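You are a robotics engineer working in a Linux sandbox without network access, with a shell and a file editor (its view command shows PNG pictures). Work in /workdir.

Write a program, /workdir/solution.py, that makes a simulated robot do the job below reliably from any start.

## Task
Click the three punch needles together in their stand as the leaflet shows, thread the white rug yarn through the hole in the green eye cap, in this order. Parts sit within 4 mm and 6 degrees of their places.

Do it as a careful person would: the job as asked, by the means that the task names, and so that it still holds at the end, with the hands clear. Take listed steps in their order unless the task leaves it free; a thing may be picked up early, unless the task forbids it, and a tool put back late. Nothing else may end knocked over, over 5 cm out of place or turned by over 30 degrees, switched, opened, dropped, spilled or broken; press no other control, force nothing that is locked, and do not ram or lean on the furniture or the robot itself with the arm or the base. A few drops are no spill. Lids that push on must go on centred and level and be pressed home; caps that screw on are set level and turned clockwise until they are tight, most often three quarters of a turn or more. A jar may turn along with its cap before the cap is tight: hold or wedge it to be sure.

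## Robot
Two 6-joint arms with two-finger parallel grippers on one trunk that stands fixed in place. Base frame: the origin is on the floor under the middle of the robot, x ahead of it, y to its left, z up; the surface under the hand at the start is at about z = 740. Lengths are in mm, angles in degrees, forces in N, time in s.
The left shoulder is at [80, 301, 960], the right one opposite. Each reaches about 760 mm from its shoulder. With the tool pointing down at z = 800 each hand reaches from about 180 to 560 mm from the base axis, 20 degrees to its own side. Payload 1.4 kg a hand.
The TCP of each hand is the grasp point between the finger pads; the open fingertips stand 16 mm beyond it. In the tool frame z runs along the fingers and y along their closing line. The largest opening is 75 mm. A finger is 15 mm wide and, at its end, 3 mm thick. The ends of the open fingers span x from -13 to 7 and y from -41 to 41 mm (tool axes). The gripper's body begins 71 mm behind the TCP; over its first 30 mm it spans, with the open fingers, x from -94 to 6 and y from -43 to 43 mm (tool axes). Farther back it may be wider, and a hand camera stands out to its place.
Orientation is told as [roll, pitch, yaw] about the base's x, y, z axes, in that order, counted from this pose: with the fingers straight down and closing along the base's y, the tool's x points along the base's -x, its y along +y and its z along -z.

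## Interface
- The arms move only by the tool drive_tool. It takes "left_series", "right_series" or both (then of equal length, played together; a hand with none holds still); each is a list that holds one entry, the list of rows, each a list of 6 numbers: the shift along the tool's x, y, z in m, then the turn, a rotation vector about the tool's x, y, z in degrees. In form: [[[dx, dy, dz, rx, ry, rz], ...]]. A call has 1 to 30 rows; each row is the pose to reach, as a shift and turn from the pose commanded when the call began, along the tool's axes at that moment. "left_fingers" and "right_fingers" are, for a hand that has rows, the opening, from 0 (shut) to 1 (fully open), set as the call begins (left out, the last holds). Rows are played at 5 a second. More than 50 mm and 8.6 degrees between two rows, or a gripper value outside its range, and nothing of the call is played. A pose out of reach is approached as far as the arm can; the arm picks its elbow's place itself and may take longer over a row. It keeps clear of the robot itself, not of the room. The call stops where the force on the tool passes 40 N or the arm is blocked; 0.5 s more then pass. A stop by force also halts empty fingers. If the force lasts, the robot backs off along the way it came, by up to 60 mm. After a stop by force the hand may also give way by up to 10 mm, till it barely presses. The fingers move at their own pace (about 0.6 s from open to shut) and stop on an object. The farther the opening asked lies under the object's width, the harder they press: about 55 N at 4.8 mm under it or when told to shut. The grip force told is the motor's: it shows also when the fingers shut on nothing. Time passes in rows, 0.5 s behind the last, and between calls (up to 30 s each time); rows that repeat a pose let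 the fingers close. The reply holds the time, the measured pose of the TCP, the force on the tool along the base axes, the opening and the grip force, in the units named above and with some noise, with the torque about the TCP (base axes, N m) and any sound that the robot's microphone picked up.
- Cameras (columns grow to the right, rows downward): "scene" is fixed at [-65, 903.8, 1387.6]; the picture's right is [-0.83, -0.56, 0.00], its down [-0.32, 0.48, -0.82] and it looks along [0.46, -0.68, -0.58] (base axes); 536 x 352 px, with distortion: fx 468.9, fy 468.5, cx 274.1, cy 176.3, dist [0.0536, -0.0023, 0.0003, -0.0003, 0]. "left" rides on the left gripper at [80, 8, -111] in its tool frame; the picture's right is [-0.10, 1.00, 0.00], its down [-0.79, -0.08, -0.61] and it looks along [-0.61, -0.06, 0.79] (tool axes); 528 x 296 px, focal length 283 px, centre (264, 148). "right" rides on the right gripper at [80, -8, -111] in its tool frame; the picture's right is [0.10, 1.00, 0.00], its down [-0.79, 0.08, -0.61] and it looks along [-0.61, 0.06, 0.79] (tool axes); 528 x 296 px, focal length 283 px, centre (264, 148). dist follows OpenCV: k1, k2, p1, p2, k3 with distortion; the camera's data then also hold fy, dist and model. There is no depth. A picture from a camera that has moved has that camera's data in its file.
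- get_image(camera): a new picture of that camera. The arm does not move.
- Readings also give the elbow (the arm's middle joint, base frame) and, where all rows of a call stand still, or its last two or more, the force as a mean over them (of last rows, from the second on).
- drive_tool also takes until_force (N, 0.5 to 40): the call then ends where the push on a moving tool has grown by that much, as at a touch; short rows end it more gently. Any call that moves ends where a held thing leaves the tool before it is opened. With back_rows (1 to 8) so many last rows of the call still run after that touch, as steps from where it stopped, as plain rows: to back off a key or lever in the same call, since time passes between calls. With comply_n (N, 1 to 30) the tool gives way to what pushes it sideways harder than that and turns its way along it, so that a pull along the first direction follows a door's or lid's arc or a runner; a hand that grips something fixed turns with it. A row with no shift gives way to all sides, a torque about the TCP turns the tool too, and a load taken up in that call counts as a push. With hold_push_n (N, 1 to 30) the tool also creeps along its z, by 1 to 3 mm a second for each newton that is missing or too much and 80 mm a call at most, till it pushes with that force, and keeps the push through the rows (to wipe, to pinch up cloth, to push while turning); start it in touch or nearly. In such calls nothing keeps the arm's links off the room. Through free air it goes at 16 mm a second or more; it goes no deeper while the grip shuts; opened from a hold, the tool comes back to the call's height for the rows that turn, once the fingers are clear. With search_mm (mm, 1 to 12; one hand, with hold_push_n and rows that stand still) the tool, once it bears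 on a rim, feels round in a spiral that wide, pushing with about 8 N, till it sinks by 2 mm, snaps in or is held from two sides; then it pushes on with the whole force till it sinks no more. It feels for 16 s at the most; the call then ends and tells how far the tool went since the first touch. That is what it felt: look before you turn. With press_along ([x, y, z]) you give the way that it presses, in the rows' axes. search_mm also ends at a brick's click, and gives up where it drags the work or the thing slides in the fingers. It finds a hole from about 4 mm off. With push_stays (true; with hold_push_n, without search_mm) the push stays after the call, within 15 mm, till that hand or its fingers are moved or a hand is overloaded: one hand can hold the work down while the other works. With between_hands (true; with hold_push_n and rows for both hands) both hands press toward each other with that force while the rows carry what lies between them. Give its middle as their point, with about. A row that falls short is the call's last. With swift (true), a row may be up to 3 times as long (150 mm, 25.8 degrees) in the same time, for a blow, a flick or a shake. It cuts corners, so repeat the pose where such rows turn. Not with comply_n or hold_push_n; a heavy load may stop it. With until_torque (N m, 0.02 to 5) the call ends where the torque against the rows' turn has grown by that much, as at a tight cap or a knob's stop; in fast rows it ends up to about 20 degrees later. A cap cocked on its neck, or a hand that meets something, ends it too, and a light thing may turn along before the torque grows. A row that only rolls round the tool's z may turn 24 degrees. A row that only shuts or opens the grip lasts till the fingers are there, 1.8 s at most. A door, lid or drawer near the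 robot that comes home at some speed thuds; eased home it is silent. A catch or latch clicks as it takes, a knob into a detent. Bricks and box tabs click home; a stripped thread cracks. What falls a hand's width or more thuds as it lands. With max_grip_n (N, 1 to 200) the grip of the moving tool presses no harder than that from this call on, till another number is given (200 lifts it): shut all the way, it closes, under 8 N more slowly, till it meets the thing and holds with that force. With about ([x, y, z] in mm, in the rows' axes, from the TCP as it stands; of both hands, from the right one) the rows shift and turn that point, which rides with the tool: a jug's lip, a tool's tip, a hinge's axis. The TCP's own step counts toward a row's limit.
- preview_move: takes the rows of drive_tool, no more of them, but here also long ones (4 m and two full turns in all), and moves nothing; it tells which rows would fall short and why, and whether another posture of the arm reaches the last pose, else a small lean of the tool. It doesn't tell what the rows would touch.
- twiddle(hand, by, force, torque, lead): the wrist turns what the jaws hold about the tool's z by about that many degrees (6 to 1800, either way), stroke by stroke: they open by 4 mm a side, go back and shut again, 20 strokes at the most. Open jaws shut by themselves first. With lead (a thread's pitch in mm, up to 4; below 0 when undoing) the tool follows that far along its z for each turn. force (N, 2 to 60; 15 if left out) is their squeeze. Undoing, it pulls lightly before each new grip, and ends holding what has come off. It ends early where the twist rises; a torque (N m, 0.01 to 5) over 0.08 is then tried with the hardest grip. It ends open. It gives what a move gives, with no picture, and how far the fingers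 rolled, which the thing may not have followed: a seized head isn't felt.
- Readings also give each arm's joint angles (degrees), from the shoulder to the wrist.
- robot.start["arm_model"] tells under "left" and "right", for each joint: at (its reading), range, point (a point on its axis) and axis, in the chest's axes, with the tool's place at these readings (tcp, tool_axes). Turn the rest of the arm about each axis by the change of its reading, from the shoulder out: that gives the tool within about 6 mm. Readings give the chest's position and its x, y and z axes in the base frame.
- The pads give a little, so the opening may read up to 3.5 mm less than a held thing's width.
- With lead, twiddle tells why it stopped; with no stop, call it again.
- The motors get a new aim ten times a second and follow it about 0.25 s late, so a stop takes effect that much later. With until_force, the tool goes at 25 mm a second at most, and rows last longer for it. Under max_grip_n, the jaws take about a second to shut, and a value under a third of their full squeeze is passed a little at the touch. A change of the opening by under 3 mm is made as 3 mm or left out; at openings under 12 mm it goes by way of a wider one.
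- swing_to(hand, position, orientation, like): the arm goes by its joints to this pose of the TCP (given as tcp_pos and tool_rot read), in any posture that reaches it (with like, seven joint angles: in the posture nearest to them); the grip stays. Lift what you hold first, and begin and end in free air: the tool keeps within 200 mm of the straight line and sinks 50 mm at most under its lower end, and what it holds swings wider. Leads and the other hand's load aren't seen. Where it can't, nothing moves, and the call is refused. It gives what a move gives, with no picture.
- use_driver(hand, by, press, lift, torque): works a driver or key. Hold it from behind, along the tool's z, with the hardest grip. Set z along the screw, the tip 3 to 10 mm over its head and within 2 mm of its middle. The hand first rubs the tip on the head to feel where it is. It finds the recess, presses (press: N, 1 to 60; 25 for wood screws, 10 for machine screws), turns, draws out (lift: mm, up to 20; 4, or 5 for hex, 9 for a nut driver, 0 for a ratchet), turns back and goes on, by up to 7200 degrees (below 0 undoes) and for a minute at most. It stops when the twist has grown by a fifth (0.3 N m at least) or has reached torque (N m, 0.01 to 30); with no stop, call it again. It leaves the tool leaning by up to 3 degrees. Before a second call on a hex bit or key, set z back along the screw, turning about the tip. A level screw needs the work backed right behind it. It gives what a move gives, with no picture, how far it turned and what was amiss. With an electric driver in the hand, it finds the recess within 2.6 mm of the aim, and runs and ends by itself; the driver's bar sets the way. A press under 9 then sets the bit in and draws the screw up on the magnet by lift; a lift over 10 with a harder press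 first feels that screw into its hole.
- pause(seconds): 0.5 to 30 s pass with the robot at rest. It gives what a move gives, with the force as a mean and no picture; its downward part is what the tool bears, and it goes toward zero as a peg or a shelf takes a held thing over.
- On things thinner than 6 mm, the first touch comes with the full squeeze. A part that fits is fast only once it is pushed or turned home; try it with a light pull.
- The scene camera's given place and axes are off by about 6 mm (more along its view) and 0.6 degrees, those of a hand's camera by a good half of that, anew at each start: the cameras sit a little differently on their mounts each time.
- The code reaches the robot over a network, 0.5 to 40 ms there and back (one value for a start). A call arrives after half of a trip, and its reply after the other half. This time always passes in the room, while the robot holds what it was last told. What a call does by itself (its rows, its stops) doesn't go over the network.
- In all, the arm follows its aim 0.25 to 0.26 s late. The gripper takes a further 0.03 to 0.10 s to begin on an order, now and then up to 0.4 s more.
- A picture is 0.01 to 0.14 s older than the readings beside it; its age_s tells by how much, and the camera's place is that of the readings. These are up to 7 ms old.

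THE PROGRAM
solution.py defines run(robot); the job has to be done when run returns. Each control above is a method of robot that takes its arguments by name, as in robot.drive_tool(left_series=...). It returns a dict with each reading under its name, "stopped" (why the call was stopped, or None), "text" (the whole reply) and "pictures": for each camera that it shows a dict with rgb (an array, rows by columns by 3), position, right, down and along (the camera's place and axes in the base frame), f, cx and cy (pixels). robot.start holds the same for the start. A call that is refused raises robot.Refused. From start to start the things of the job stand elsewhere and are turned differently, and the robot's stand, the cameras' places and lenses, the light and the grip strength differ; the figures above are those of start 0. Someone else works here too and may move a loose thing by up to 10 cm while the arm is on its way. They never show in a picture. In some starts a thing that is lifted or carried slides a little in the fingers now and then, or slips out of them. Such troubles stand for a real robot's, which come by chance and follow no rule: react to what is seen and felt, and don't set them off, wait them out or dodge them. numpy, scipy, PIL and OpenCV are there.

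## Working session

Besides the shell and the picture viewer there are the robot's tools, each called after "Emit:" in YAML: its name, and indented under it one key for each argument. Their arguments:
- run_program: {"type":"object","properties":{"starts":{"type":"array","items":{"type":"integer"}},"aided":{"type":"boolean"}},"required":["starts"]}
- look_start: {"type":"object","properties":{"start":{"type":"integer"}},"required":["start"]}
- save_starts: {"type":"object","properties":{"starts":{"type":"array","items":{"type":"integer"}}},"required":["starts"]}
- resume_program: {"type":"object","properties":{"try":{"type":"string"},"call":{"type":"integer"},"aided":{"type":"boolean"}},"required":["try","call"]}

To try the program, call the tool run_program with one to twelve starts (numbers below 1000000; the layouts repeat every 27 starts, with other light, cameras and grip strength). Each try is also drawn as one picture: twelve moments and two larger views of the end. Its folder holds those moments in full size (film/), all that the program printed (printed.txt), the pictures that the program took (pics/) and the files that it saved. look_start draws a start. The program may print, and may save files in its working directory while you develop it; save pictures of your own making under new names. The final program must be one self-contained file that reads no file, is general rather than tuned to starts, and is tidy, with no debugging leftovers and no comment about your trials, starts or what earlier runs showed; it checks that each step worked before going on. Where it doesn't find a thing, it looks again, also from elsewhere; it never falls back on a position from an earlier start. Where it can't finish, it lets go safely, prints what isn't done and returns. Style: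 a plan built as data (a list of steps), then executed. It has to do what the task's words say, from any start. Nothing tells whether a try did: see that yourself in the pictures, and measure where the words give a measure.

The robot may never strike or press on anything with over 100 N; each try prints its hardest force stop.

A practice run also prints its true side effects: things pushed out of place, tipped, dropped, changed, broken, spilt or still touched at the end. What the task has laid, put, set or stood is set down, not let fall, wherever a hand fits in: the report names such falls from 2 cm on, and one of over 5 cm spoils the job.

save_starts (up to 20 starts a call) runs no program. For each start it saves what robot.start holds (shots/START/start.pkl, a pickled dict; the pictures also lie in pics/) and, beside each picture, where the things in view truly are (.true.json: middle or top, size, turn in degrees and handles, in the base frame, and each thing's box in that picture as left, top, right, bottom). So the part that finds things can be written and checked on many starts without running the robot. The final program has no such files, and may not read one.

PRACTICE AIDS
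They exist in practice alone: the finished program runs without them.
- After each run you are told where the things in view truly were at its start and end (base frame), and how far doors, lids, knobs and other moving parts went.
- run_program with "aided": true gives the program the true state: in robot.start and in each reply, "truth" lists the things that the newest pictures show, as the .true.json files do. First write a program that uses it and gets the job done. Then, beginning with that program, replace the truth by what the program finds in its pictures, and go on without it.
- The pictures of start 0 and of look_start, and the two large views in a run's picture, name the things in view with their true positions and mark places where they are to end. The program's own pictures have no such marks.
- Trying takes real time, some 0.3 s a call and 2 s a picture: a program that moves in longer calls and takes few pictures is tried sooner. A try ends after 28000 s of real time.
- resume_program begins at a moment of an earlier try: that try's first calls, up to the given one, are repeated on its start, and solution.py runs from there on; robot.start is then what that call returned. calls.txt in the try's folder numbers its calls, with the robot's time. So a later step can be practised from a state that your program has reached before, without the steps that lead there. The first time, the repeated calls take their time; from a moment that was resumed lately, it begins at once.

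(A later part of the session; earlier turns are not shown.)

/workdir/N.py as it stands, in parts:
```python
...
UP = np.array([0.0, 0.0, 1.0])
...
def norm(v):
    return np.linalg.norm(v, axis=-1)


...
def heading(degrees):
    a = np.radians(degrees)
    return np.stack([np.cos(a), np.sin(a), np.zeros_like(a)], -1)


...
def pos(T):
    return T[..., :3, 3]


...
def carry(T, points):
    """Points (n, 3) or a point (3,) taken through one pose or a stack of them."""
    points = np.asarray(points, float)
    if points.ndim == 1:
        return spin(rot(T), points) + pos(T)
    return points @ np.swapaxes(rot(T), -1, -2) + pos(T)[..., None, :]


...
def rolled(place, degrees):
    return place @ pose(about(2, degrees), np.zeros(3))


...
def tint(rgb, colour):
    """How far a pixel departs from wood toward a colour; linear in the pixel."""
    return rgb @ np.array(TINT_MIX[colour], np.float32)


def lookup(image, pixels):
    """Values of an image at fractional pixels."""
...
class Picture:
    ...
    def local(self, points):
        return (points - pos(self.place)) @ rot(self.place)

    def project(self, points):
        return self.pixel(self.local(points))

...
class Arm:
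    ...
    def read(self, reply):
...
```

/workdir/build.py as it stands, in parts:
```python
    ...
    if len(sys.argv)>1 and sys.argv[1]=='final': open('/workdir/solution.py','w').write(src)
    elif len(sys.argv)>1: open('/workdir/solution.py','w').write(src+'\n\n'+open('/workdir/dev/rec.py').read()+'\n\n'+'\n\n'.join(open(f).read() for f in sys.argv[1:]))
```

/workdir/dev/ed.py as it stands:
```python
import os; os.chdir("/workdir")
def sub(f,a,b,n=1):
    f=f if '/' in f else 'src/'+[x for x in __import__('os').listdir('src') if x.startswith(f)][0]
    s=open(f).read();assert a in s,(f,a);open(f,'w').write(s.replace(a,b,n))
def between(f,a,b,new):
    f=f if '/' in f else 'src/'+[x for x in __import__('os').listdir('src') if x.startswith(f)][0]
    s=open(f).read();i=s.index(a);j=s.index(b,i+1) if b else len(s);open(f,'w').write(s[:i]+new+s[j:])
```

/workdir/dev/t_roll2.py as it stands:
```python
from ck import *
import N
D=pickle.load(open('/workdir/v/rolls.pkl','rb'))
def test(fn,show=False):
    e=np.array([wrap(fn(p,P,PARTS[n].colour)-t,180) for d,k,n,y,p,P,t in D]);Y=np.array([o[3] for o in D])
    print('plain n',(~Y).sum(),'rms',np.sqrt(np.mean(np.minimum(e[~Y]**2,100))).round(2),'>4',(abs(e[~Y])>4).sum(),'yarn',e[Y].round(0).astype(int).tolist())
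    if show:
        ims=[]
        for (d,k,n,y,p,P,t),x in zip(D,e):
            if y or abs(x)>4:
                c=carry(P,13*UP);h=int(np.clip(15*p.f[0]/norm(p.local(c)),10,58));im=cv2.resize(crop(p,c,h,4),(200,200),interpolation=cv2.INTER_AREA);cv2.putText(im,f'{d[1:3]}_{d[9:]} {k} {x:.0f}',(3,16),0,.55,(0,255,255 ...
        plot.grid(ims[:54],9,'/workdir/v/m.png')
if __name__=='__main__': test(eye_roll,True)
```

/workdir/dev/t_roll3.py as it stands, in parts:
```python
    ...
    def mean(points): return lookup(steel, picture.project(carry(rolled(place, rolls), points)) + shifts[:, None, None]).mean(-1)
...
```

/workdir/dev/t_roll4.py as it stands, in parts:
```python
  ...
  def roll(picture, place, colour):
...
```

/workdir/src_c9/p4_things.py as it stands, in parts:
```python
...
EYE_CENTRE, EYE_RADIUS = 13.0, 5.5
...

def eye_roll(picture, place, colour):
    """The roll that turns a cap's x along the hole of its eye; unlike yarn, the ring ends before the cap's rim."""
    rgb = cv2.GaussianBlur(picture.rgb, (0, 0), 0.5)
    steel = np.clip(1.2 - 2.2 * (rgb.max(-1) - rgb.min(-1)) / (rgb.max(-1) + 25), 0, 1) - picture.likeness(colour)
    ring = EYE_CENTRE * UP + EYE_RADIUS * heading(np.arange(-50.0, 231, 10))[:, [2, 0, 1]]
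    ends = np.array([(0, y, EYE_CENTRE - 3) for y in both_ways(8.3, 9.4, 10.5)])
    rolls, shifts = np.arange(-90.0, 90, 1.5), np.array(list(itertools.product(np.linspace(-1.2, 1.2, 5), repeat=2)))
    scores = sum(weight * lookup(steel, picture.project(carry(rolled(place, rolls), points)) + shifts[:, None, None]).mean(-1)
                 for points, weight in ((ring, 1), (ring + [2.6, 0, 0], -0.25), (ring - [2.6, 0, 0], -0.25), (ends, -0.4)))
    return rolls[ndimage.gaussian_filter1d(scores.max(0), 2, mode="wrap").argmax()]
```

```bash
cd /workdir && cat src/pb_yarn.py && cat dev/ck.py
```

```text
# ---------------------------------------------------------------- finding the yarn

YARN_LEVEL = TABLE + 1.5
YARN_STEP = 2.0  # between the points of a run that is traced in space
UNDECIDED = 0.28


def strands(picture, width):
    """From 0 to 1, where a picture shows the middle of a line about so many pixels wide that is whiter than its ground."""
    rgb = cv2.GaussianBlur(picture.rgb, (0, 0), 0.25 * width)
    disc = cv2.getStructuringElement(cv2.MORPH_ELLIPSE, (2 * round(width) + 3,) * 2)
    blue, grey = (cv2.morphologyEx(image, cv2.MORPH_TOPHAT, disc) for image in (rgb[..., 2], rgb.min(-1) - 0.7 * rgb.max(-1)))
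    line = np.maximum(blue, 1.6 * grey) * paleness(picture) ** 0.5
    line *= 1 - np.maximum(picture.likeness("green"), picture.likeness("blue"))
    middle = line / (cv2.dilate(line, np.ones((3, 3)), iterations=max(round(width / 3), 1)) + 1)
    return np.clip(2.5 * line / (rgb[..., 2] - blue + 25) - 0.15, 0, 1) * middle


def follow_strand(value, start, direction, step, most=1000.0):
    """Points along a line on the table, as far as value(points) shows it."""
    path, turns = [start], np.arange(-44.0, 45, 4)
    while len(path) * step < most:
        ways = heading(direction + turns)
        values = value(path[-1] + ways[:, None] * step * np.array([0.7, 1.2, 1.8, 2.5])[:, None])
        k = np.argmax(values.mean(-1) * (1 - (turns / 90) ** 2))
        if values[k].max() < 0.22:
            break
        path.append(path[-1] + step * ways[k])
        direction += turns[k]
    path = np.array(path)
    return path[:1 + max([0, *np.flatnonzero(value(path) > 0.22)])]


def strand_through(value, seed, step):
    """The whole line that passes through a point."""
    directions = np.arange(0.0, 180, 10)
    probes = seed + heading(directions)[:, None] * step * np.linspace(-3, 3, 9)[:, None]
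    direction = directions[value(probes).mean(-1).argmax()]
    return np.vstack([follow_strand(value, seed, direction + 180, step)[:0:-1], follow_strand(value, seed, direction, step)])


def spot_yarn(pictures, shapes):
    """The yarn on the table as a line of points that begins at its free end, or None."""
    total = weights = 0
    for picture in pictures:
        line, weight = in_plan(picture, strands(picture, 2.5), YARN_LEVEL, shapes)
        total, weights = total + weight**2 * line, weights + weight**2
    wood = pale_plan(pictures, TABLE) < -0.2
    plan = (total / (weights + 0.002) * (ndimage.uniform_filter(1.0 * wood, 9) > 0.3)).astype(np.float32)
    plan = np.pad(plan[1:-1, 1:-1], 1)

    def value(points):
        return lookup(plan, (points[..., :2] - PLAN_CORNER) / PLAN_STEP)

    fresh, ends = cv2.GaussianBlur(plan, (0, 0), 1.0), []
    while fresh.max() > 0.2:
        seed = plan_points(YARN_LEVEL).reshape(-1, 3)[fresh.argmax()]
        line = strand_through(value, seed, 4.0)
        for cell in np.round((line[:, :2] - PLAN_CORNER) / PLAN_STEP).astype(int):
            cv2.circle(fresh, tuple(map(int, cell)), 3, 0, -1)
        for way in (line, line[::-1]) if len(line) > 20 else ():
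            ahead = way[0] + heading(bearing(way[0] - way[3]) + np.arange(-60, 61, 15)) * np.array([[[10]], [[20]], [[30]]])
            clear = lookup(wood.astype(np.float32), (ahead[..., :2] - PLAN_CORNER) / PLAN_STEP).mean()
            ends.append((clear**2 * value(way).sum(), way))
    return max(ends, key=lambda end: end[0])[1] if ends else None


def point_along(line, distance):
    lengths = np.concatenate([[0], np.cumsum(norm(np.diff(line, axis=0)))])
    return np.stack([np.interp(distance, lengths, column) for column in line.T], -1)


def length_of(line):
    return norm(np.diff(line, axis=0)).sum()


def plain_evidence(picture, spot):
    """A function that tells from 0 to 1 how well a picture shows yarn at points near a spot on the table."""
    image = strands(picture, 3 * picture.f[0] / norm(picture.local(spot)))
    return lambda points: lookup(image, picture.project(points)) * picture.shows(points)


def realign(picture, line, distance):
    """A line on the table, shifted onto the yarn that a close picture shows round a distance along it."""
    shifts = np.array(list(itertools.product(range(-12, 13), range(-12, 13), [0])))
    stretch = point_along(line, distance + np.arange(-24, 25, 2.0))
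    fits = plain_evidence(picture, stretch[12])(stretch + shifts[:, None]).mean(-1)
    return line + shifts[np.argmax(fits / (1 + norm(shifts) / 30) - 0.1 * shifts.any(-1))]


def retrace(picture, line):
    """A line on the table as a close picture of its beginning shows it, or None."""
    near, seed, far = point_along(realign(picture, line, 27), [15, 27, 40])
    found = strand_through(plain_evidence(picture, seed), seed, 1.5)
    if length_of(found) < 35:
        return None
    k = norm(found - seed).argmin()
    found = found if np.gradient(found, axis=0)[k] @ (far - near) > 0 else found[::-1]
    return np.vstack([found, line[norm(line - found[-1]).argmin() + 2:]]) if norm(line - found[-1]).min() < 8 else found


def find_yarn(cell):
    """Trace the yarn from close above until its end stays where it was seen before."""
    near = None if cell.yarn is None else cell.yarn[0]
    guesses = (spot_yarn(pictures, [cell.shape("stand")]) for pictures in searches(cell, near))
    for line in itertools.chain([cell.yarn], guesses):
        for _ in range(4):
            if line is None:
                break
            end, picture = line[0], cell.view(point_along(line, 15), (0, 25))
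            line = retrace(picture, line)
            if line is not None and norm(line[0] - end) < 15 and picture.shows(line[0], 15):
                cell.yarn = line
                return
    raise Trouble("the end of the yarn is not to be found")


def sight_range(picture, shapes):
    """For every fourth pixel, how far it is to the first of some shapes."""
    rays = picture.ray(np.stack(np.meshgrid(*(np.arange(0, size + 4, 4) for size in picture.size)), -1))
    ranges = np.full(rays.shape[:-1], 40.0)
    for _ in range(24):
        ranges += np.maximum(clearance(pos(picture.place) + ranges[..., None] * rays, 0, shapes) - 1, 0)
    return ranges.astype(np.float32)


def yarn_evidence(cell, picture, spot):
    """A function that tells from 0 to 1 how well a picture shows yarn at points near a spot.

    Where they are hidden or lie before a pale ground, it is undecided.
    """
    width, other = 3 * picture.f[0] / norm(picture.local(spot)), OTHER[picture.camera]
    pale = cv2.blur(paleness(picture) * np.clip((picture.rgb.min(-1) - 60) / 100, 0, 1), (5 * round(width) + 1,) * 2)
    image = np.maximum(strands(picture, width), np.clip(pale - 0.4, 0, UNDECIDED))
    shapes = arm_shapes(other, picture.postures[other], cell.belief.place(other, picture.postures), cell.arms[other].gap)
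    ranges = sight_range(picture, shapes + [cell.shape(name) for name in cell.known() if name in PARTS])

    def value(points):
        pixels = picture.project(points)
        hidden = norm(points - pos(picture.place)) > lookup(ranges, pixels / 4) + 3
        return np.where(picture.shows(points), np.maximum(lookup(image, pixels), UNDECIDED * hidden), UNDECIDED)

    return value


def agreement(cell, pictures, spot):
    """The evidence of several pictures together: two have to show the yarn, and none may deny it."""
    evidence = [yarn_evidence(cell, picture, spot) for picture in pictures]

    def value(points):
        values = np.sort([shown(points) for shown in evidence], 0)
        return values[-2] * values[-1] ** 0.3 * np.prod(np.minimum(values[:-2] / UNDECIDED, 1) ** 0.5, 0)

    return value


def cone(*rings):
    """Directions round z, for each ring (angle, count) so many at that angle, and their angles."""
    angles, turns = np.vstack([np.column_stack([np.full(count, angle), np.arange(count) * 360 / count]) for angle, count in rings]).T
    return (about(2, turns) @ about(0, angles))[..., 2], angles


def trace_yarn(value, starts, penalties, way, spread, longest):
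    """The likeliest run of the yarn from one of some starts to its tip, setting out within an angle of a direction."""
    bends, angles = cone((0, 1), (9, 6), (24, 6))
    ways, off = cone(*((angle, 1 + angle // 3) for angle in range(0, spread + 1, 15)))
    paths, ways = np.repeat(starts, len(ways), 0)[:, None], np.tile(spin(frame_along(way), ways), (len(starts), 1))
    totals = -(penalties[:, None] + (off / 70) ** 2).ravel()
    best, dips = (totals.max(), paths[totals.argmax()]), np.zeros(len(totals))
    parents, costs = np.arange(len(totals)), 0
    while len(parents) and paths.shape[1] * YARN_STEP <= longest:
        tips = paths[parents, -1] + YARN_STEP * ways
        gains = YARN_STEP * (value(tips) - 0.33) - costs
        totals, dips = totals[parents] + gains, np.maximum(dips[parents] - gains, 0)
        order = np.argsort(-totals)[:4000]
        order = order[(dips[order] < 3) & (norm(paths[parents[order], :-4] - tips[order, None]) > 8).all(-1)]
        keep = order[np.sort(np.unique(np.round(np.hstack([tips / 0.9, ways / 0.3])[order]), True, axis=0)[1])[:600]]
        paths, totals, dips = np.hstack([paths[parents[keep]], tips[keep, None]]), totals[keep], dips[keep]
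        best = max([best, *zip(totals[:1], paths[:1])], key=lambda offer: offer[0])
        ways = np.einsum("nij,bj->nbi", frame_along(ways[keep]), bends).reshape(-1, 3)
        parents, costs = np.repeat(np.arange(len(keep)), len(bends)), np.tile((angles / 45) ** 2, len(keep))
    return best[1]


def patch(centre, way, reach):
    """Points of a disc square to a direction, and how far each is from its centre."""
    across = np.array(list(itertools.product(np.arange(-reach, reach + 0.1), np.arange(-reach, reach + 0.1), [0])))
    across = across[norm(across) <= reach]
    return centre + spin(frame_along(way), across), norm(across)


def watch(cell, spots, way, hands, pictures, count, keep_off=()):
    """Add pictures that show some spots along a direction from different sides, with nothing pale behind them."""
    pale, target, pictures = cell.furniture["leaflet"] + cell.furniture["skein"], spots.mean(0), list(pictures)
    screens = [cell.shape(name) for name in cell.known() if name in PARTS and name != EYED]
    screens += [shape for hand in HANDS if hand not in hands for shape in cell.arm_shapes(hand)]

    def rate(sights):
        behind = target + sights[:, None] * np.arange(0.0, 330, 10)[:, None]
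        before = spots[:, None, None] - sights[:, None] * np.geomspace(3, 200, 20)[:, None]
        worth = np.clip(clearance(behind, 0, pale, 25).min(-1) / 25, 0.1, 1) * (1 - (sights @ way) ** 2) ** 2
        worth *= np.clip(clearance(before, 0, screens, 3).min(-1) / 3, 0.03, 1).mean(0) ** 3
        for picture in pictures:
            normal = unit(np.cross(target - pos(picture.place), way))
            worth *= np.clip(np.abs(sights @ normal), 0.1, 0.85) ** (2 / len(pictures))
        return worth

    for _ in range(count):
        pictures.append(cell.view(target, (0, 70), hands, rate, keep_off))
    return pictures
from looks import *
import glob,plot,os
def ck(d,n=None):
    fs=sorted(glob.glob(f'/workdir/runs/{d}/ck_*.pkl'));f=fs[0] if n is None else [x for x in fs if int(x[-8:-4])<=n][-1]
    return Un(open(f,'rb')).load()[1]
def plan_image(cell,pics,s=None):
    for p in pics: cell.situate(p)
    tot=w=0
    for p in pics:
        im,k=in_plan(p,p.rgb,TABLE+5);k=k**3;tot=tot+im*k[...,None];w=w+k[...,None]
    im=cv2.resize((tot/(w+1e-9)).clip(0,255).astype(np.uint8)[...,::-1],None,fx=1.5,fy=1.5)
    px=lambda P:np.round(((np.asarray(P)[...,:2]-PLAN_CORNER)/PLAN_STEP+.5)*1.5).astype(np.int32)
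    for n,shapes in list(cell.furniture.items())+[('stand',[cell.shape('stand')])]:
        for b in shapes:
            if isinstance(b,Box): cv2.polylines(im,[cv2.convexHull(px(carry(b.place,np.array(list(itertools.product((-.5,.5),repeat=3)))*b.size)))],True,{'leaflet':(255,0,0),'skein':(0,0,255),'point block':(0,160,0),'handle rest':(255,0,255)}.get(n,(0,255,255)),1)
    for n in cell.known():
        if n in PARTS: cv2.circle(im,tuple(px(pos(cell.place(n)))),9,(0,0,0),1)
    if cell.yarn is not None: cv2.polylines(im,[px(cell.yarn)],False,(0,0,255),1);cv2.circle(im,tuple(px(cell.yarn[0])),4,(255,0,0),1)
    im=np.ascontiguousarray(np.rot90(im[:,::1][::-1],1)[:, :])
    if s is not None: cv2.putText(im,str(s),(5,20),0,.7,(0,0,255),2)
    return im
def draw_boxes(cell,p,names=None,scale=1.5):
    im=cv2.resize(p.rgb.clip(0,255).astype(np.uint8)[...,::-1],None,fx=scale,fy=scale,interpolation=cv2.INTER_CUBIC)
    C=np.array(list(itertools.product((-.5,.5),repeat=3)))
    for n,shapes in cell.furniture.items():
        if names and n not in names: continue
        for b in shapes:
            if not isinstance(b,Box): continue
            for a,c in itertools.combinations(C,2):
                if np.abs(a-c).sum()==1:
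                    P=carry(b.place,np.linspace(a,c,80)*b.size);P=P[p.local(P)[:,2]>20]
                    for u in p.project(P): cv2.circle(im,tuple(int(x) for x in np.round(np.clip((u+.5)*scale-.5,-9999,9999))),1,{'leaflet':(255,0,0),'skein':(0,0,255),'point block':(0,160,0),'handle rest':(255,0,255)}.get(n,(0,255,255)),-1)
    return im
def edge_crop(cell,p,n,half=40,scale=4):
    T=cell.belief.place(n,p.postures);o=OTHER[p.camera]
    sh=[THINGS[x].shape(cell.belief.place(x,p.postures)) for x in cell.known() if x!=n]+cell.screens()+arm_shapes(o,p.postures[o],cell.arms[o].tool,cell.arms[o].gap)
    s=cell.sight(p,n,cell.belief.doubts(p,[n])[n],sh);T=p.place@s.relative;th=cell.thing(n)
    E=th.trace(p,T,2,sh);c=carry(T,th.middles().mean(0));u=np.round(p.project(c)).astype(int);im=crop(p,c,half,scale)
    px=lambda v:tuple(int(x) for x in np.round((v-u+half+.5)*scale-.5))
    own=[] if th.stages is None else [Lathe(T,th.stages+[.4,-.4,-.8])]
    for d in th.drums:
        P=carry(T,d.outline(carry(inverse(T),pos(p.place)))[0]);P=P[p.shows(P,3)];P=P[~hidden_by(sh+own,pos(p.place),P)]
        for v in p.project(P): cv2.circle(im,px(v),1,(0,0,255),-1)
    for v,m in zip(p.project(carry(T,E.points)),E.misses(T)): cv2.circle(im,px(v),1,(0,255,0) if abs(m)<1.1 else (0,255,255),-1)
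    cv2.putText(im,f'{s.hits}/{s.looked}',(3,14),0,.5,(255,255,255),1);return im
```

```bash
cd /workdir && cat > /tmp/e1.py <<'EOF'
import sys;sys.path.insert(0,'/workdir/dev')
from ed import *
s=open('src/p4_things.py').read()
i=s.index('def eye_roll')
s=s[:i]+'''def eye_roll(picture, place, colour):
    """The roll that turns a cap's x along the hole of its eye; unlike the ring, yarn runs on over the cap's rim."""
    middle, scale = picture.project(carry(place, EYE_CENTRE * UP)), 0.4 * picture.f[0] / norm(picture.local(pos(place)))
    grid = np.stack(np.meshgrid(*[np.arange(-45.0, 46)] * 2), -1)
    rgb = lookup(picture.rgb, middle + scale * grid)
    share = tint(rgb, colour) / (rgb.max(-1) + 25)
    pale = np.clip(1.5 - 1.6 * share / np.percentile(share[norm(grid) < 22], 70), 0, 1).astype(np.float32)
    rays = heading(np.arange(0, 360, 10))[:, :2] * np.linspace(0, 20, 9)[:, None, None]
    runs = lookup(pale, grid[20:-20, 20:-20] + 45 + rays[:, :, None, None]).min(0)
    yarn = np.max([np.minimum(runs, np.roll(runs, opposite, 0)).max(0) for opposite in (18, 19)], 0)
    steel = (pale[20:-20, 20:-20] - 0.55 - 0.45 * yarn).astype(np.float32)
    ring = EYE_CENTRE * UP + EYE_RADIUS * heading(np.arange(-50.0, 231, 10))[:, [2, 0, 1]]
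    ring = np.vstack([ring + [x, 0, 0] for x in (-0.6, 0, 0.6)])
    rolls, shifts = np.arange(-90.0, 90), np.array(list(itertools.product(range(23, 28), repeat=2)))
    scores = lookup(steel, (picture.project(carry(rolled(place, rolls), ring)) - middle) / scale + shifts[:, None, None]).mean(-1)
    return rolls[ndimage.gaussian_filter1d(scores.max(0), 2, mode="wrap").argmax()]
'''
open('src/p4_things.py','w').write(s)
EOF
python3 /tmp/e1.py; python3 build.py; export OMP_NUM_THREADS=1 OPENBLAS_NUM_THREADS=1; cd dev; timeout 300 python3 -c "
from t_roll2 import *
test(eye_roll)"; cd ..; for s in 1 11; do echo == $s; grep -n PRINT runs/035_start$s/log.txt | cut -c1-150; done
```

```text
plain n 174 rms 1.09 >4 0 yarn [0, 1, 1, 2, 2, 3, 3, 2, 3, 0, 2, 0, -1, 1, 0, 0, -1, -1, 3, -2, -1, 2, -1, -2, 0, 1, 2, 1, 0, 0, 0, -3, 0, 0, 2, 1, -3, 3, 3, 2, 1, 2, 1, 0, 1, 3]
== 1
30:PRINT Could not look the table over: the right arm stopped short
186:PRINT Could not put the blue point in its place: no hand can both take and seat the blue point
382:PRINT Could not put the blue handle in its place: something is in the way of the right hand
414:PRINT Could not put the blue handle in its place: the right arm stopped short
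439:PRINT Could not put the red handle in its place: the red handle does not sit in the fingers as it did
565:PRINT Could not put the blue handle in its place: the blue handle is not to be found
623:PRINT Could not put the blue handle in its place: the blue handle is not to be found
681:PRINT Could not put the blue handle in its place: the blue handle is not to be found
739:PRINT Could not put the blue handle in its place: the blue handle is not to be found
== 11
164:PRINT Could not put the green point in its place: the green point is not where it should be
224:PRINT Could not put the green point in its place: the green point is not to be found
282:PRINT Could not put the green point in its place: the green point is not to be found
340:PRINT Could not put the green point in its place: the green point is not to be found
398:PRINT Could not put the green point in its place: the green point is not to be found
456:PRINT Could not put the green point in its place: the green point is not to be found
```

```bash
cd /workdir && sed -n 1,32p runs/035_start1/log.txt | grep -v "^ *fingers\|checkpoint" | cut -c1-150 | tail -8; echo ...; sed -n 160,200p runs/035_start1/log.txt | grep -v "^ *fingers\|checkpoint" | cut -c1-150; echo ...;  sed -n 350,470p runs/035_start1/log.txt | grep -v "^ *fingers\|checkpoint" | cut -c1-150
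```

```text
  look 18 l found 0 missed [] 
  look 19 r found 0 missed [] 
  look 20 r found 0 missed [] 
  look 21 r found 0 missed [] 
  TROUBLE the right arm stopped short
PRINT Could not look the table over: the right arm stopped short
>recover [call 58]
>survey [call 61]
...
  >locate blue point [call 291]
    >confirm_part blue point [call 291]
      look 89 l found 2 missed ['blue point'] blue point: - moved 0.0 err [-168.5 -147.    -0. ] tilt 90/90 yaw 23 z 748
      look 90 l found 2 missed ['blue point'] blue point: - moved 0.0 err [-168.5 -147.    -0. ] tilt 90/90 yaw 23 z 748
      >note_parts blue point [call 295]
    look 91 l found 5 missed [] 
    look 92 l found 5 missed ['blue handle'] 
    look 93 l found 6 missed [] 
    look 94 l found 5 missed [] 
    look 95 l found 2 missed [] 
    >note_parts blue point [call 307]
    look 96 l found 1 missed [] 
    look 97 l found 2 missed [] 
    look 98 l found 4 missed [] 
    look 99 l found 1 missed [] 
    look 100 r found 0 missed [] 
    look 101 r found 0 missed [] 
    look 102 r found 2 missed [] 
    >note_parts blue point [call 327]
    >confirm_part blue point [call 327]
      look 103 l found 2 missed [] blue point: 53/58 moved 1.1 err [ 3.3 -0.7 -0.1] tilt 90/90 yaw 23 z 748
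      look 104 l found 2 missed [] blue point: 42/47 moved 0.2 err [ 3.5 -0.8  0. ] tilt 90/90 yaw 23 z 748
      >note_parts blue point [call 333]
   direct left -90 110.0 0.0
  TROUBLE no hand can both take and seat the blue point
PRINT Could not put the blue point in its place: no hand can both take and seat the blue point
>recover [call 333]
>set_in_place blue point [call 335]
  >locate blue point [call 335]
    >confirm_part blue point [call 335]
      look 105 l found 2 missed [] blue point: 53/57 moved 0.1 err [ 3.2 -0.5  0. ] tilt 90/90 yaw 23 z 748
      look 106 l found 2 missed [] blue point: 22/38 moved 0.2 err [ 3.4 -0.6 -0. ] tilt 90/90 yaw 23 z 748
      >note_parts blue point [call 341]
   direct left -90 110.0 0.0
  >pick blue point left p-90 r110 s0.01 w3 o11 d3 k0 [call 341]
    >close_on blue point left p-90 r110 s0.01 w3 o11 d3 k0 [call 341]
      look 107 l found 1 missed [] blue point: 40/54 moved 0.6 err [ 4.  -0.6 -0. ] tilt 90/90 yaw 23 z 748
      look 108 l found 0 missed ['blue point'] blue point: - moved 0.0 err [ 2.  -1.6  1. ] tilt 90/81 yaw 21 z 747
...
   direct left 137 270.0 0.0
  >pick blue handle left p137 r270 s0.25 w17 o30 d8 k15 [call 574]
    >close_on blue handle left p137 r270 s0.25 w17 o30 d8 k15 [call 574]
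      look 174 l found 2 missed [] blue handle: 33/69 moved 0.3 err [-0.4 -2.2  0.1] tilt 93/93 yaw 87 z 753
      look 175 l found 1 missed ['blue handle'] blue handle: - moved 0.0 err [-0.3 -2.2  0.1] tilt 93/93 yaw 87 z 753
    look 176 l found 2 missed [] blue handle: 17/25 moved 2.4 err [ 5.1 -0.6 -0.2] tilt 90/87 yaw 110 z 796
  >lay_down blue handle [call 587]
    look 177 l found 1 missed ['red handle'] blue handle: 15/25 moved 1.1 err [ 1.6 -3.1 -0.2] tilt 93/90 yaw 35 z 803
  >locate blue handle [call 593]
    >confirm_part blue handle [call 593]
      look 178 l found 2 missed [] blue handle: 53/74 moved 4.4 err [-1.3  0.9  0.2] tilt 92/93 yaw 30 z 753
      look 179 l found 2 missed [] blue handle: 65/74 moved 0.1 err [-1.3  0.9  0.2] tilt 92/93 yaw 30 z 753
      >note_parts blue handle [call 597]
   direct right 70 270.0 1.2
  >pick blue handle right p70 r270 s1.20 w19.6 o44 d9 k0.0 [call 597]
    >close_on blue handle right p70 r270 s1.20 w19.6 o44 d9 k0.0 [call 597]
      look 180 r found 2 missed [] blue handle: 67/74 moved 0.2 err [-1.2  1.3  0.1] tilt 92/93 yaw 30 z 753
      look 181 r found 1 missed [] blue handle: 64/74 moved 0.2 err [-1.4  1.4  0.1] tilt 93/93 yaw 30 z 753
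    look 182 r found 0 missed ['blue handle'] blue handle: - moved 0.7 err [-1.5  1.9  6. ] tilt 93/72 yaw 54 z 791
  >seat blue handle [call 613]
    look 183 r found 1 missed ['blue handle'] blue handle: - moved 1.1 err [-5.3 -3.5 -1.1] tilt 3/22 yaw 174 z 884
    look 184 l found 3 missed ['red handle', 'blue handle'] blue handle: - moved 0.2 err [-5.5 -3.2 -1.5] tilt 4/22 yaw 173 z 872
    look 185 r found 1 missed ['blue handle'] blue handle: - moved 0.5 err [-5.5 -2.9 -1. ] tilt 3/22 yaw 173 z 872
    look 186 l found 4 missed ['red handle'] blue handle: 39/56 moved 6.5 err [-0.3  0.6  0.5] tilt 22/22 yaw 173 z 872
    look 187 r found 2 missed [] blue handle: 38/56 moved 0.2 err [-0.3  0.6  0.4] tilt 23/22 yaw 173 z 872
    TROUBLE something is in the way of the right hand
  TROUBLE something is in the way of the right hand
PRINT Could not put the blue handle in its place: something is in the way of the right hand
>recover [call 624]
  >put_aside blue handle [call 628]
    >lay_down blue handle [call 628]
      look 188 r found 3 missed [] blue handle: 51/56 moved 0.7 err [-1.   0.6 -1. ] tilt 93/93 yaw -110 z 808
>set_in_place blue handle [call 639]
  >locate blue handle [call 639]
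    >confirm_part blue handle [call 639]
      look 189 l found 2 missed [] blue handle: 42/62 moved 0.8 err [-1.2  0.8  0. ] tilt 93/93 yaw -109 z 753
      look 190 l found 4 missed [] blue handle: 41/63 moved 0.2 err [-1.3  1.   0. ] tilt 93/93 yaw -109 z 753
      >note_parts blue handle [call 643]
   direct left -60 90.0 1.2
  >pick blue handle left p-60 r90 s1.20 w19.6 o44 d9 k0.0 [call 643]
    >close_on blue handle left p-60 r90 s1.20 w19.6 o44 d9 k0.0 [call 643]
      look 191 l found 4 missed [] blue handle: 27/42 moved 0.4 err [-1.1  0.9  0.1] tilt 93/93 yaw -109 z 753
      look 192 l found 4 missed [] blue handle: 21/42 moved 0.1 err [-1.1  0.8  0.1] tilt 93/93 yaw -109 z 753
    look 193 l found 4 missed [] blue handle: 13/22 moved 1.0 err [-0.6 -0.1 -0.8] tilt 94/93 yaw -110 z 803
  >seat blue handle [call 653]
    look 194 l found 6 missed [] blue handle: 15/23 moved 1.3 err [-0.1  0.  -0.3] tilt 4/4 yaw -154 z 881
    look 195 r found 3 missed [] blue handle: 23/36 moved 0.1 err [ 0.1 -0.2  0.3] tilt 3/2 yaw -155 z 865
    look 196 l found 6 missed [] blue handle: 15/23 moved 0.7 err [ 0.5 -0.7 -0.1] tilt 3/2 yaw -155 z 865
    look 197 r found 3 missed [] blue handle: 22/34 moved 0.2 err [ 0.2 -0.2  0.3] tilt 4/3 yaw -155 z 858
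    look 198 l found 7 missed [] blue handle: 14/23 moved 0.4 err [ 0.5 -0.4  0.1] tilt 4/3 yaw -155 z 858
    look 199 r found 3 missed [] blue handle: 23/34 moved 0.2 err [ 0.5 -0.4  0.2] tilt 4/3 yaw -155 z 858
    look 200 l found 7 missed [] blue handle: 14/22 moved 0.1 err [ 0.4 -0.4  0.2] tilt 4/3 yaw -155 z 858
    TROUBLE the right arm stopped short
  TROUBLE the right arm stopped short
PRINT Could not put the blue handle in its place: the right arm stopped short
>recover [call 676]
>set_in_place red handle [call 681]
  >locate red handle [call 681]
    >confirm_part red handle [call 681]
      look 201 r found 4 missed [] red handle: 64/74 moved 0.0 err [-1.7  0.4  0.2] tilt 92/93 yaw -88 z 753
      look 202 r found 1 missed [] red handle: 66/74 moved 0.0 err [-1.7  0.3  0.2] tilt 92/93 yaw -88 z 753
      >note_parts red handle [call 685]
   direct left -60 90.0 1.2
  >pick red handle left p-60 r90 s1.20 w19.6 o44 d9 k0.0 [call 685]
    >close_on red handle left p-60 r90 s1.20 w19.6 o44 d9 k0.0 [call 685]
      look 203 l found 1 missed ['blue cap'] red handle: 32/42 moved 0.0 err [2.1 0.2 0.1] tilt 91/93 yaw -88 z 753
      look 204 l found 1 missed [] red handle: 28/42 moved 0.1 err [2.1 0.3 0.1] tilt 91/93 yaw -88 z 753
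    look 205 l found 1 missed ['blue cap'] red handle: 16/23 moved 1.1 err [ 2.5  0.2 -0.8] tilt 88/93 yaw -88 z 800
  >seat red handle [call 696]
    look 206 l found 5 missed [] red handle: 17/23 moved 1.0 err [-0.7  0.7 -4.5] tilt 0/178 yaw 52 z 883
    look 207 r found 3 missed ['red handle', 'red cap'] red handle: - moved 0.1 err [-0.2  0.7 -3.8] tilt 1/178 yaw 52 z 869
    look 208 l found 5 missed [] red handle: 15/22 moved 0.7 err [-0.3  0.2 -4.2] tilt 1/178 yaw 52 z 869
    look 209 r found 3 missed ['red handle', 'red cap'] red handle: - moved 0.0 err [-0.3  0.2 -4.2] tilt 1/178 yaw 52 z 869
    look 210 l found 3 missed ['red handle', 'blue handle'] red handle: - moved 0.1 err [-0.3  0.3 -4.3] tilt 1/178 yaw 52 z 869
    TROUBLE the red handle does not sit in the fingers as it did
  TROUBLE the red handle does not sit in the fingers as it did
PRINT Could not put the red handle in its place: the red handle does not sit in the fingers as it did
>recover [call 705]
  >put_aside red handle [call 709]
    >lay_down red handle [call 709]
      look 211 l found 4 missed [] red handle: 16/27 moved 1.1 err [ 3.2 -2.4  0.4] tilt 93/88 yaw -150 z 802
>set_in_place red handle [call 722]
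  >locate red handle [call 722]
    >confirm_part red handle [call 722]
      look 212 l found 2 missed [] red handle: 37/74 moved 1.6 err [ 3.1 -1.9  0.1] tilt 92/93 yaw -145 z 753
      look 213 l found 1 missed ['red handle'] red handle: - moved 0.0 err [ 3.1 -1.9  0.1] tilt 92/93 yaw -145 z 753
      >note_parts red handle [call 726]
   direct left 80 260.0 0.19
  >pick red handle left p90 r270 s1.22 w19.6 o44 d9 k0.0 [call 726]
    >close_on red handle left p90 r270 s1.22 w19.6 o44 d9 k0.0 [call 726]
      look 214 l found 3 missed [] red handle: 66/74 moved 0.1 err [1.1 1.6 0.2] tilt 93/93 yaw -145 z 753
      look 215 l found 2 missed [] red handle: 64/74 moved 0.2 err [1.2 1.8 0.2] tilt 93/93 yaw -145 z 753
    look 216 l found 3 missed [] red handle: 52/57 moved 0.4 err [0.7 0.9 0.9] tilt 92/92 yaw -145 z 802
  >lay_down red handle [call 738]
    look 217 l found 2 missed [] red handle: 52/57 moved 0.9 err [ 1.2 -1.2  0.5] tilt 93/93 yaw 28 z 803
  >locate red handle [call 746]
    >confirm_part red handle [call 746]
      look 218 l found 1 missed [] red handle: 61/74 moved 2.1 err [ 1.2 -1.   0.1] tilt 92/93 yaw 27 z 753
      look 219 l found 2 missed [] red handle: 66/74 moved 0.9 err [ 1.  -0.   0.1] tilt 92/93 yaw 27 z 753
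      >note_parts red handle [call 750]
   direct left -60 90.0 1.2
  >pick red handle left p-60 r90 s1.20 w19.6 o44 d9 k0.0 [call 750]
    >close_on red handle left p-60 r90 s1.20 w19.6 o44 d9 k0.0 [call 750]
```

```bash
cd /workdir && sed -n 30,172p runs/035_start11/log.txt | grep -v "^ *fingers\|checkpoint" | cut -c1-150; cat dev/calls.py | head -30
```

```text
known 10 missing set() furniture ['leaflet', 'skein', 'point block', 'handle rest', 'beyond'] [0.89 0.97 0.6  0.33] yarn (array([ 420., -313.,  742.])
>find_stand [call 60]
>set_in_place blue point [call 60]
  >locate blue point [call 60]
    >confirm_part blue point [call 60]
      look 23 l found 1 missed [] blue point: 56/70 moved 0.0 err [0.5 0.4 0.1] tilt 90/90 yaw -3 z 748
      look 24 l found 3 missed [] blue point: 56/67 moved 0.1 err [0.5 0.5 0.2] tilt 90/90 yaw -3 z 748
      >note_parts blue point [call 64]
   direct left -45 90.0 0.04
  >pick blue point left p-90 r90 s0.76 w15.5 o34 d6.1 k0.0 [call 64]
    >close_on blue point left p-90 r90 s0.76 w15.5 o34 d6.1 k0.0 [call 64]
      look 25 l found 1 missed [] blue point: 60/68 moved 0.0 err [0.9 0.4 0.3] tilt 90/90 yaw -3 z 748
      look 26 l found 1 missed [] blue point: 57/66 moved 0.1 err [0.8 0.4 0.3] tilt 90/90 yaw -3 z 748
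    look 27 l found 3 missed [] blue point: 36/42 moved 0.6 err [ 1.   0.8 -0.1] tilt 90/90 yaw -3 z 793
  >lay_down blue point [call 77]
    look 28 l found 2 missed [] blue point: 37/40 moved 1.1 err [ 0.7 -0.4 -0.9] tilt 90/90 yaw -167 z 802
  >locate blue point [call 85]
    >confirm_part blue point [call 85]
      look 29 l found 2 missed [] blue point: 60/66 moved 5.6 err [0.7 0.2 0.2] tilt 90/90 yaw -168 z 748
      look 30 l found 1 missed [] blue point: 60/68 moved 0.3 err [0.7 0.6 0.3] tilt 90/90 yaw -168 z 748
      >note_parts blue point [call 89]
   direct left 60 270.0 1.2
  >pick blue point left p60 r270 s1.20 w15.5 o34 d6.1 k0.0 [call 89]
    >close_on blue point left p60 r270 s1.20 w15.5 o34 d6.1 k0.0 [call 89]
      look 31 l found 1 missed [] blue point: 72/72 moved 0.2 err [0.5 0.5 0.2] tilt 90/90 yaw -168 z 748
      look 32 l found 1 missed [] blue point: 66/71 moved 0.0 err [0.5 0.5 0.3] tilt 90/90 yaw -168 z 748
    look 33 l found 1 missed [] blue point: 48/48 moved 0.7 err [-1.1  0.2  0.4] tilt 92/90 yaw -168 z 797
  >seat blue point [call 101]
    look 34 l found 3 missed [] blue point: 22/27 moved 1.2 err [ 0.2  0.2 -0.3] tilt 1/1 yaw 51 z 835
    look 35 r found 3 missed ['green handle'] blue point: - moved 0.1 err [0.4 0.7 0.5] tilt 1/1 yaw 51 z 822
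    look 36 l found 2 missed [] blue point: 22/33 moved 0.6 err [0.3 0.3 0.1] tilt 1/1 yaw 51 z 822
    look 37 r found 3 missed [] blue point: - moved 0.0 err [-0.  -0.1 -0.6] tilt 0/2 yaw 52 z 818
    look 38 l found 2 missed [] blue point: 25/31 moved 0.5 err [ 0.5  0.  -0.5] tilt 0/2 yaw 52 z 818
    look 39 r found 3 missed ['green handle'] blue point: - moved 0.0 err [ 0.5  0.  -0.5] tilt 0/2 yaw 52 z 818
    look 40 l found 1 missed ['blue point'] blue point: - moved 0.0 err [ 0.5 -0.  -0.5] tilt 0/2 yaw 52 z 818
  >check_place blue point [call 118]
    look 41 l found 3 missed ['blue point'] blue point: - moved 0.1 err [-0.  -0.   0.5] tilt 0/0 yaw 51 z 782
    look 42 l found 4 missed [] blue point: 35/38 moved 0.1 err [-0.  -0.2  0.5] tilt 1/0 yaw 51 z 782
>set_in_place red point [call 122]
  >locate red point [call 122]
    >confirm_part red point [call 122]
      look 43 l found 1 missed [] red point: 58/62 moved 0.0 err [0.5 0.  0.3] tilt 91/90 yaw 173 z 748
      look 44 l found 1 missed [] red point: 50/54 moved 0.1 err [0.5 0.  0.3] tilt 91/90 yaw 173 z 748
      >note_parts red point [call 127]
   direct left -77 125.0 0.0
  >pick red point left p-77 r125 s0.03 w3 o11 d3 k0 [call 127]
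    >close_on red point left p-77 r125 s0.03 w3 o11 d3 k0 [call 127]
      look 45 l found 1 missed [] red point: 53/61 moved 0.1 err [0.7 0.1 0.1] tilt 90/90 yaw 173 z 748
      look 46 l found 1 missed [] red point: 39/46 moved 0.0 err [0.7 0.1 0.1] tilt 90/90 yaw 173 z 748
    look 47 l found 1 missed [] red point: 39/45 moved 0.5 err [ 0.5 -0.1  0.1] tilt 87/90 yaw 173 z 790
  >lay_down red point [call 139]
    look 48 l found 1 missed [] red point: 43/46 moved 0.5 err [ 0.9 -0.5 -0.7] tilt 89/94 yaw -137 z 798
  >locate red point [call 146]
    >confirm_part red point [call 146]
      look 49 l found 1 missed [] red point: 56/60 moved 4.1 err [-0.2  0.3  0.1] tilt 90/90 yaw 49 z 748
      look 50 l found 2 missed [] red point: 63/66 moved 0.2 err [-0.3  0.6  0.1] tilt 90/90 yaw 49 z 748
      >note_parts red point [call 150]
   direct right 90 270.0 0.0
  >pick red point right p-90 r90 s0.69 w15.5 o34 d6.1 k0.0 [call 150]
    >close_on red point right p-90 r90 s0.69 w15.5 o34 d6.1 k0.0 [call 150]
      look 51 r found 3 missed [] red point: 60/64 moved 0.2 err [ 0.2  0.1 -0.9] tilt 94/90 yaw 49 z 748
      look 52 r found 2 missed [] red point: 55/62 moved 0.6 err [ 0.3 -0.2 -1.5] tilt 93/90 yaw 49 z 748
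    look 53 r found 2 missed [] red point: 33/38 moved 0.9 err [ 0.6 -0.5 -1.4] tilt 91/90 yaw 48 z 798
  >lay_down red point [call 163]
    look 54 r found 1 missed [] red point: 30/38 moved 0.7 err [ 0.7 -0.2 -1.5] tilt 90/89 yaw 45 z 799
  >locate red point [call 170]
    >confirm_part red point [call 170]
      look 55 r found 2 missed [] red point: 62/66 moved 2.6 err [0.1 0.1 0.1] tilt 90/90 yaw 52 z 748
      look 56 r found 4 missed ['green handle'] red point: 61/68 moved 0.2 err [0.  0.3 0.1] tilt 90/90 yaw 52 z 748
      >note_parts red point [call 174]
   direct right 55 270.0 1.2
  >pick red point right p55 r270 s1.20 w15.5 o34 d6.1 k0.0 [call 174]
    >close_on red point right p55 r270 s1.20 w15.5 o34 d6.1 k0.0 [call 174]
      look 57 r found 3 missed [] red point: 65/66 moved 0.6 err [ 0.4 -0.2  0.1] tilt 90/90 yaw 52 z 748
      look 58 r found 1 missed [] red point: 59/66 moved 0.0 err [ 0.4 -0.1  0.1] tilt 90/90 yaw 52 z 748
    look 59 r found 3 missed [] red point: 46/49 moved 0.7 err [-0.2 -0.2 -0.5] tilt 87/90 yaw 52 z 798
  >seat red point [call 186]
    look 60 r found 3 missed [] red point: 37/42 moved 0.4 err [0.3 0.4 0.7] tilt 0/3 yaw -128 z 837
    look 61 l found 3 missed [] red point: 15/21 moved 0.5 err [ 0.4  0.3 -0. ] tilt 1/3 yaw -127 z 823
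    look 62 r found 3 missed [] red point: 39/45 moved 0.7 err [ 0.9  0.5 -0.5] tilt 1/3 yaw -127 z 823
    look 63 l found 3 missed [] red point: 18/23 moved 0.2 err [ 0.4  0.3 -0.5] tilt 1/3 yaw -127 z 816
    look 64 r found 3 missed [] red point: 36/41 moved 0.6 err [ 0.6  0.7 -0.9] tilt 1/3 yaw -127 z 816
    look 65 l found 3 missed [] red point: 19/24 moved 0.3 err [ 0.4  0.5 -0.6] tilt 1/3 yaw -127 z 816
    look 66 r found 3 missed [] red point: 36/42 moved 0.3 err [ 0.2  0.6 -0.8] tilt 1/3 yaw -127 z 816
  >check_place red point [call 206]
    look 67 l found 4 missed [] red point: 38/38 moved 0.5 err [-0.4 -0.   0.6] tilt 1/0 yaw -127 z 784
>set_in_place green point [call 210]
  >locate green point [call 210]
    >confirm_part green point [call 210]
      look 68 l found 1 missed ['green cap'] green point: 55/55 moved 0.1 err [-0.1  0.7  0.2] tilt 90/90 yaw -90 z 748
      look 69 l found 1 missed ['green cap'] green point: 48/52 moved 0.1 err [-0.1  0.7  0.2] tilt 90/90 yaw -90 z 748
      >note_parts green point [call 214]
   direct left 60 270.0 0.92
  >pick green point left p60 r270 s0.92 w15.5 o34 d6.1 k0.0 [call 214]
    >close_on green point left p60 r270 s0.92 w15.5 o34 d6.1 k0.0 [call 214]
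      look 70 l found 1 missed ['green cap'] green point: 43/56 moved 0.1 err [-24.2   0.9   0.1] tilt 90/90 yaw -90 z 748
      look 71 l found 1 missed ['green cap'] green point: 44/53 moved 0.1 err [-24.1   0.8   0.1] tilt 90/90 yaw -90 z 748
    look 72 l found 1 missed ['green cap'] green point: 30/36 moved 0.9 err [-24.3   2.2  -0.3] tilt 89/90 yaw -92 z 795
  >seat green point [call 226]
    look 73 l found 1 missed [] green point: 24/26 moved 0.7 err [  0.7   1.2 -24.2] tilt 0/179 yaw -99 z 862
    look 74 r found 4 missed [] green point: 15/18 moved 0.8 err [ -0.1   1.  -24.7] tilt 2/178 yaw -99 z 849
    look 75 l found 2 missed [] green point: 22/27 moved 0.3 err [  0.1   0.9 -24.6] tilt 2/178 yaw -99 z 849
    look 76 r found 4 missed [] green point: 15/17 moved 0.2 err [  0.1   0.8 -25.1] tilt 1/179 yaw -98 z 843
    look 77 l found 2 missed [] green point: 24/26 moved 0.5 err [  0.5   0.6 -25. ] tilt 1/179 yaw -98 z 843
    look 78 r found 4 missed [] green point: 14/16 moved 0.2 err [  0.3   0.7 -25.1] tilt 2/179 yaw -98 z 843
    look 79 l found 2 missed [] green point: 25/28 moved 0.0 err [  0.3   0.7 -25.1] tilt 2/179 yaw -98 z 843
  >check_place green point [call 243]
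    look 80 l found 2 missed ['green point'] green point: - moved 0.0 err [ -0.    2.  -29.1] tilt 0/177 yaw -100 z 810
    look 81 l found 3 missed ['blue point', 'green point'] green point: - moved 0.0 err [ -0.    2.  -29.1] tilt 0/177 yaw -100 z 810
    look 82 l found 2 missed ['blue point', 'green point'] green point: - moved 0.0 err [ -0.    2.  -29.1] tilt 0/177 yaw -100 z 810
    look 83 l found 2 missed ['green point'] green point: - moved 0.0 err [ -0.    2.  -29.1] tilt 0/177 yaw -100 z 810
    TROUBLE the green point is not where it should be
  TROUBLE the green point is not where it should be
PRINT Could not put the green point in its place: the green point is not where it should be
>recover [call 251]
>set_in_place green point [call 254]
  >locate green point [call 254]
    look 84 r found 4 missed ['green cap'] 
    look 85 r found 1 missed [] 
from load import *
d,hand,a,b=sys.argv[1],sys.argv[2],int(sys.argv[3]),int(sys.argv[4])
for i,(n,kw,r) in enumerate(records(d)):
    if a<=i<=b and n=='drive_tool' and hand+'_series' in kw: print(i,np.shape(kw[hand+'_series'])[1],r[hand+'_tcp_pos'],r[hand+'_tool_rot'],r.get(hand+'_mean force') or r[hand+'_ft_force'],r[hand+'_finger_gap'],np.delete(r[hand+'_joint angles'],2).round().astype(int),r.get('heard') or '')
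```

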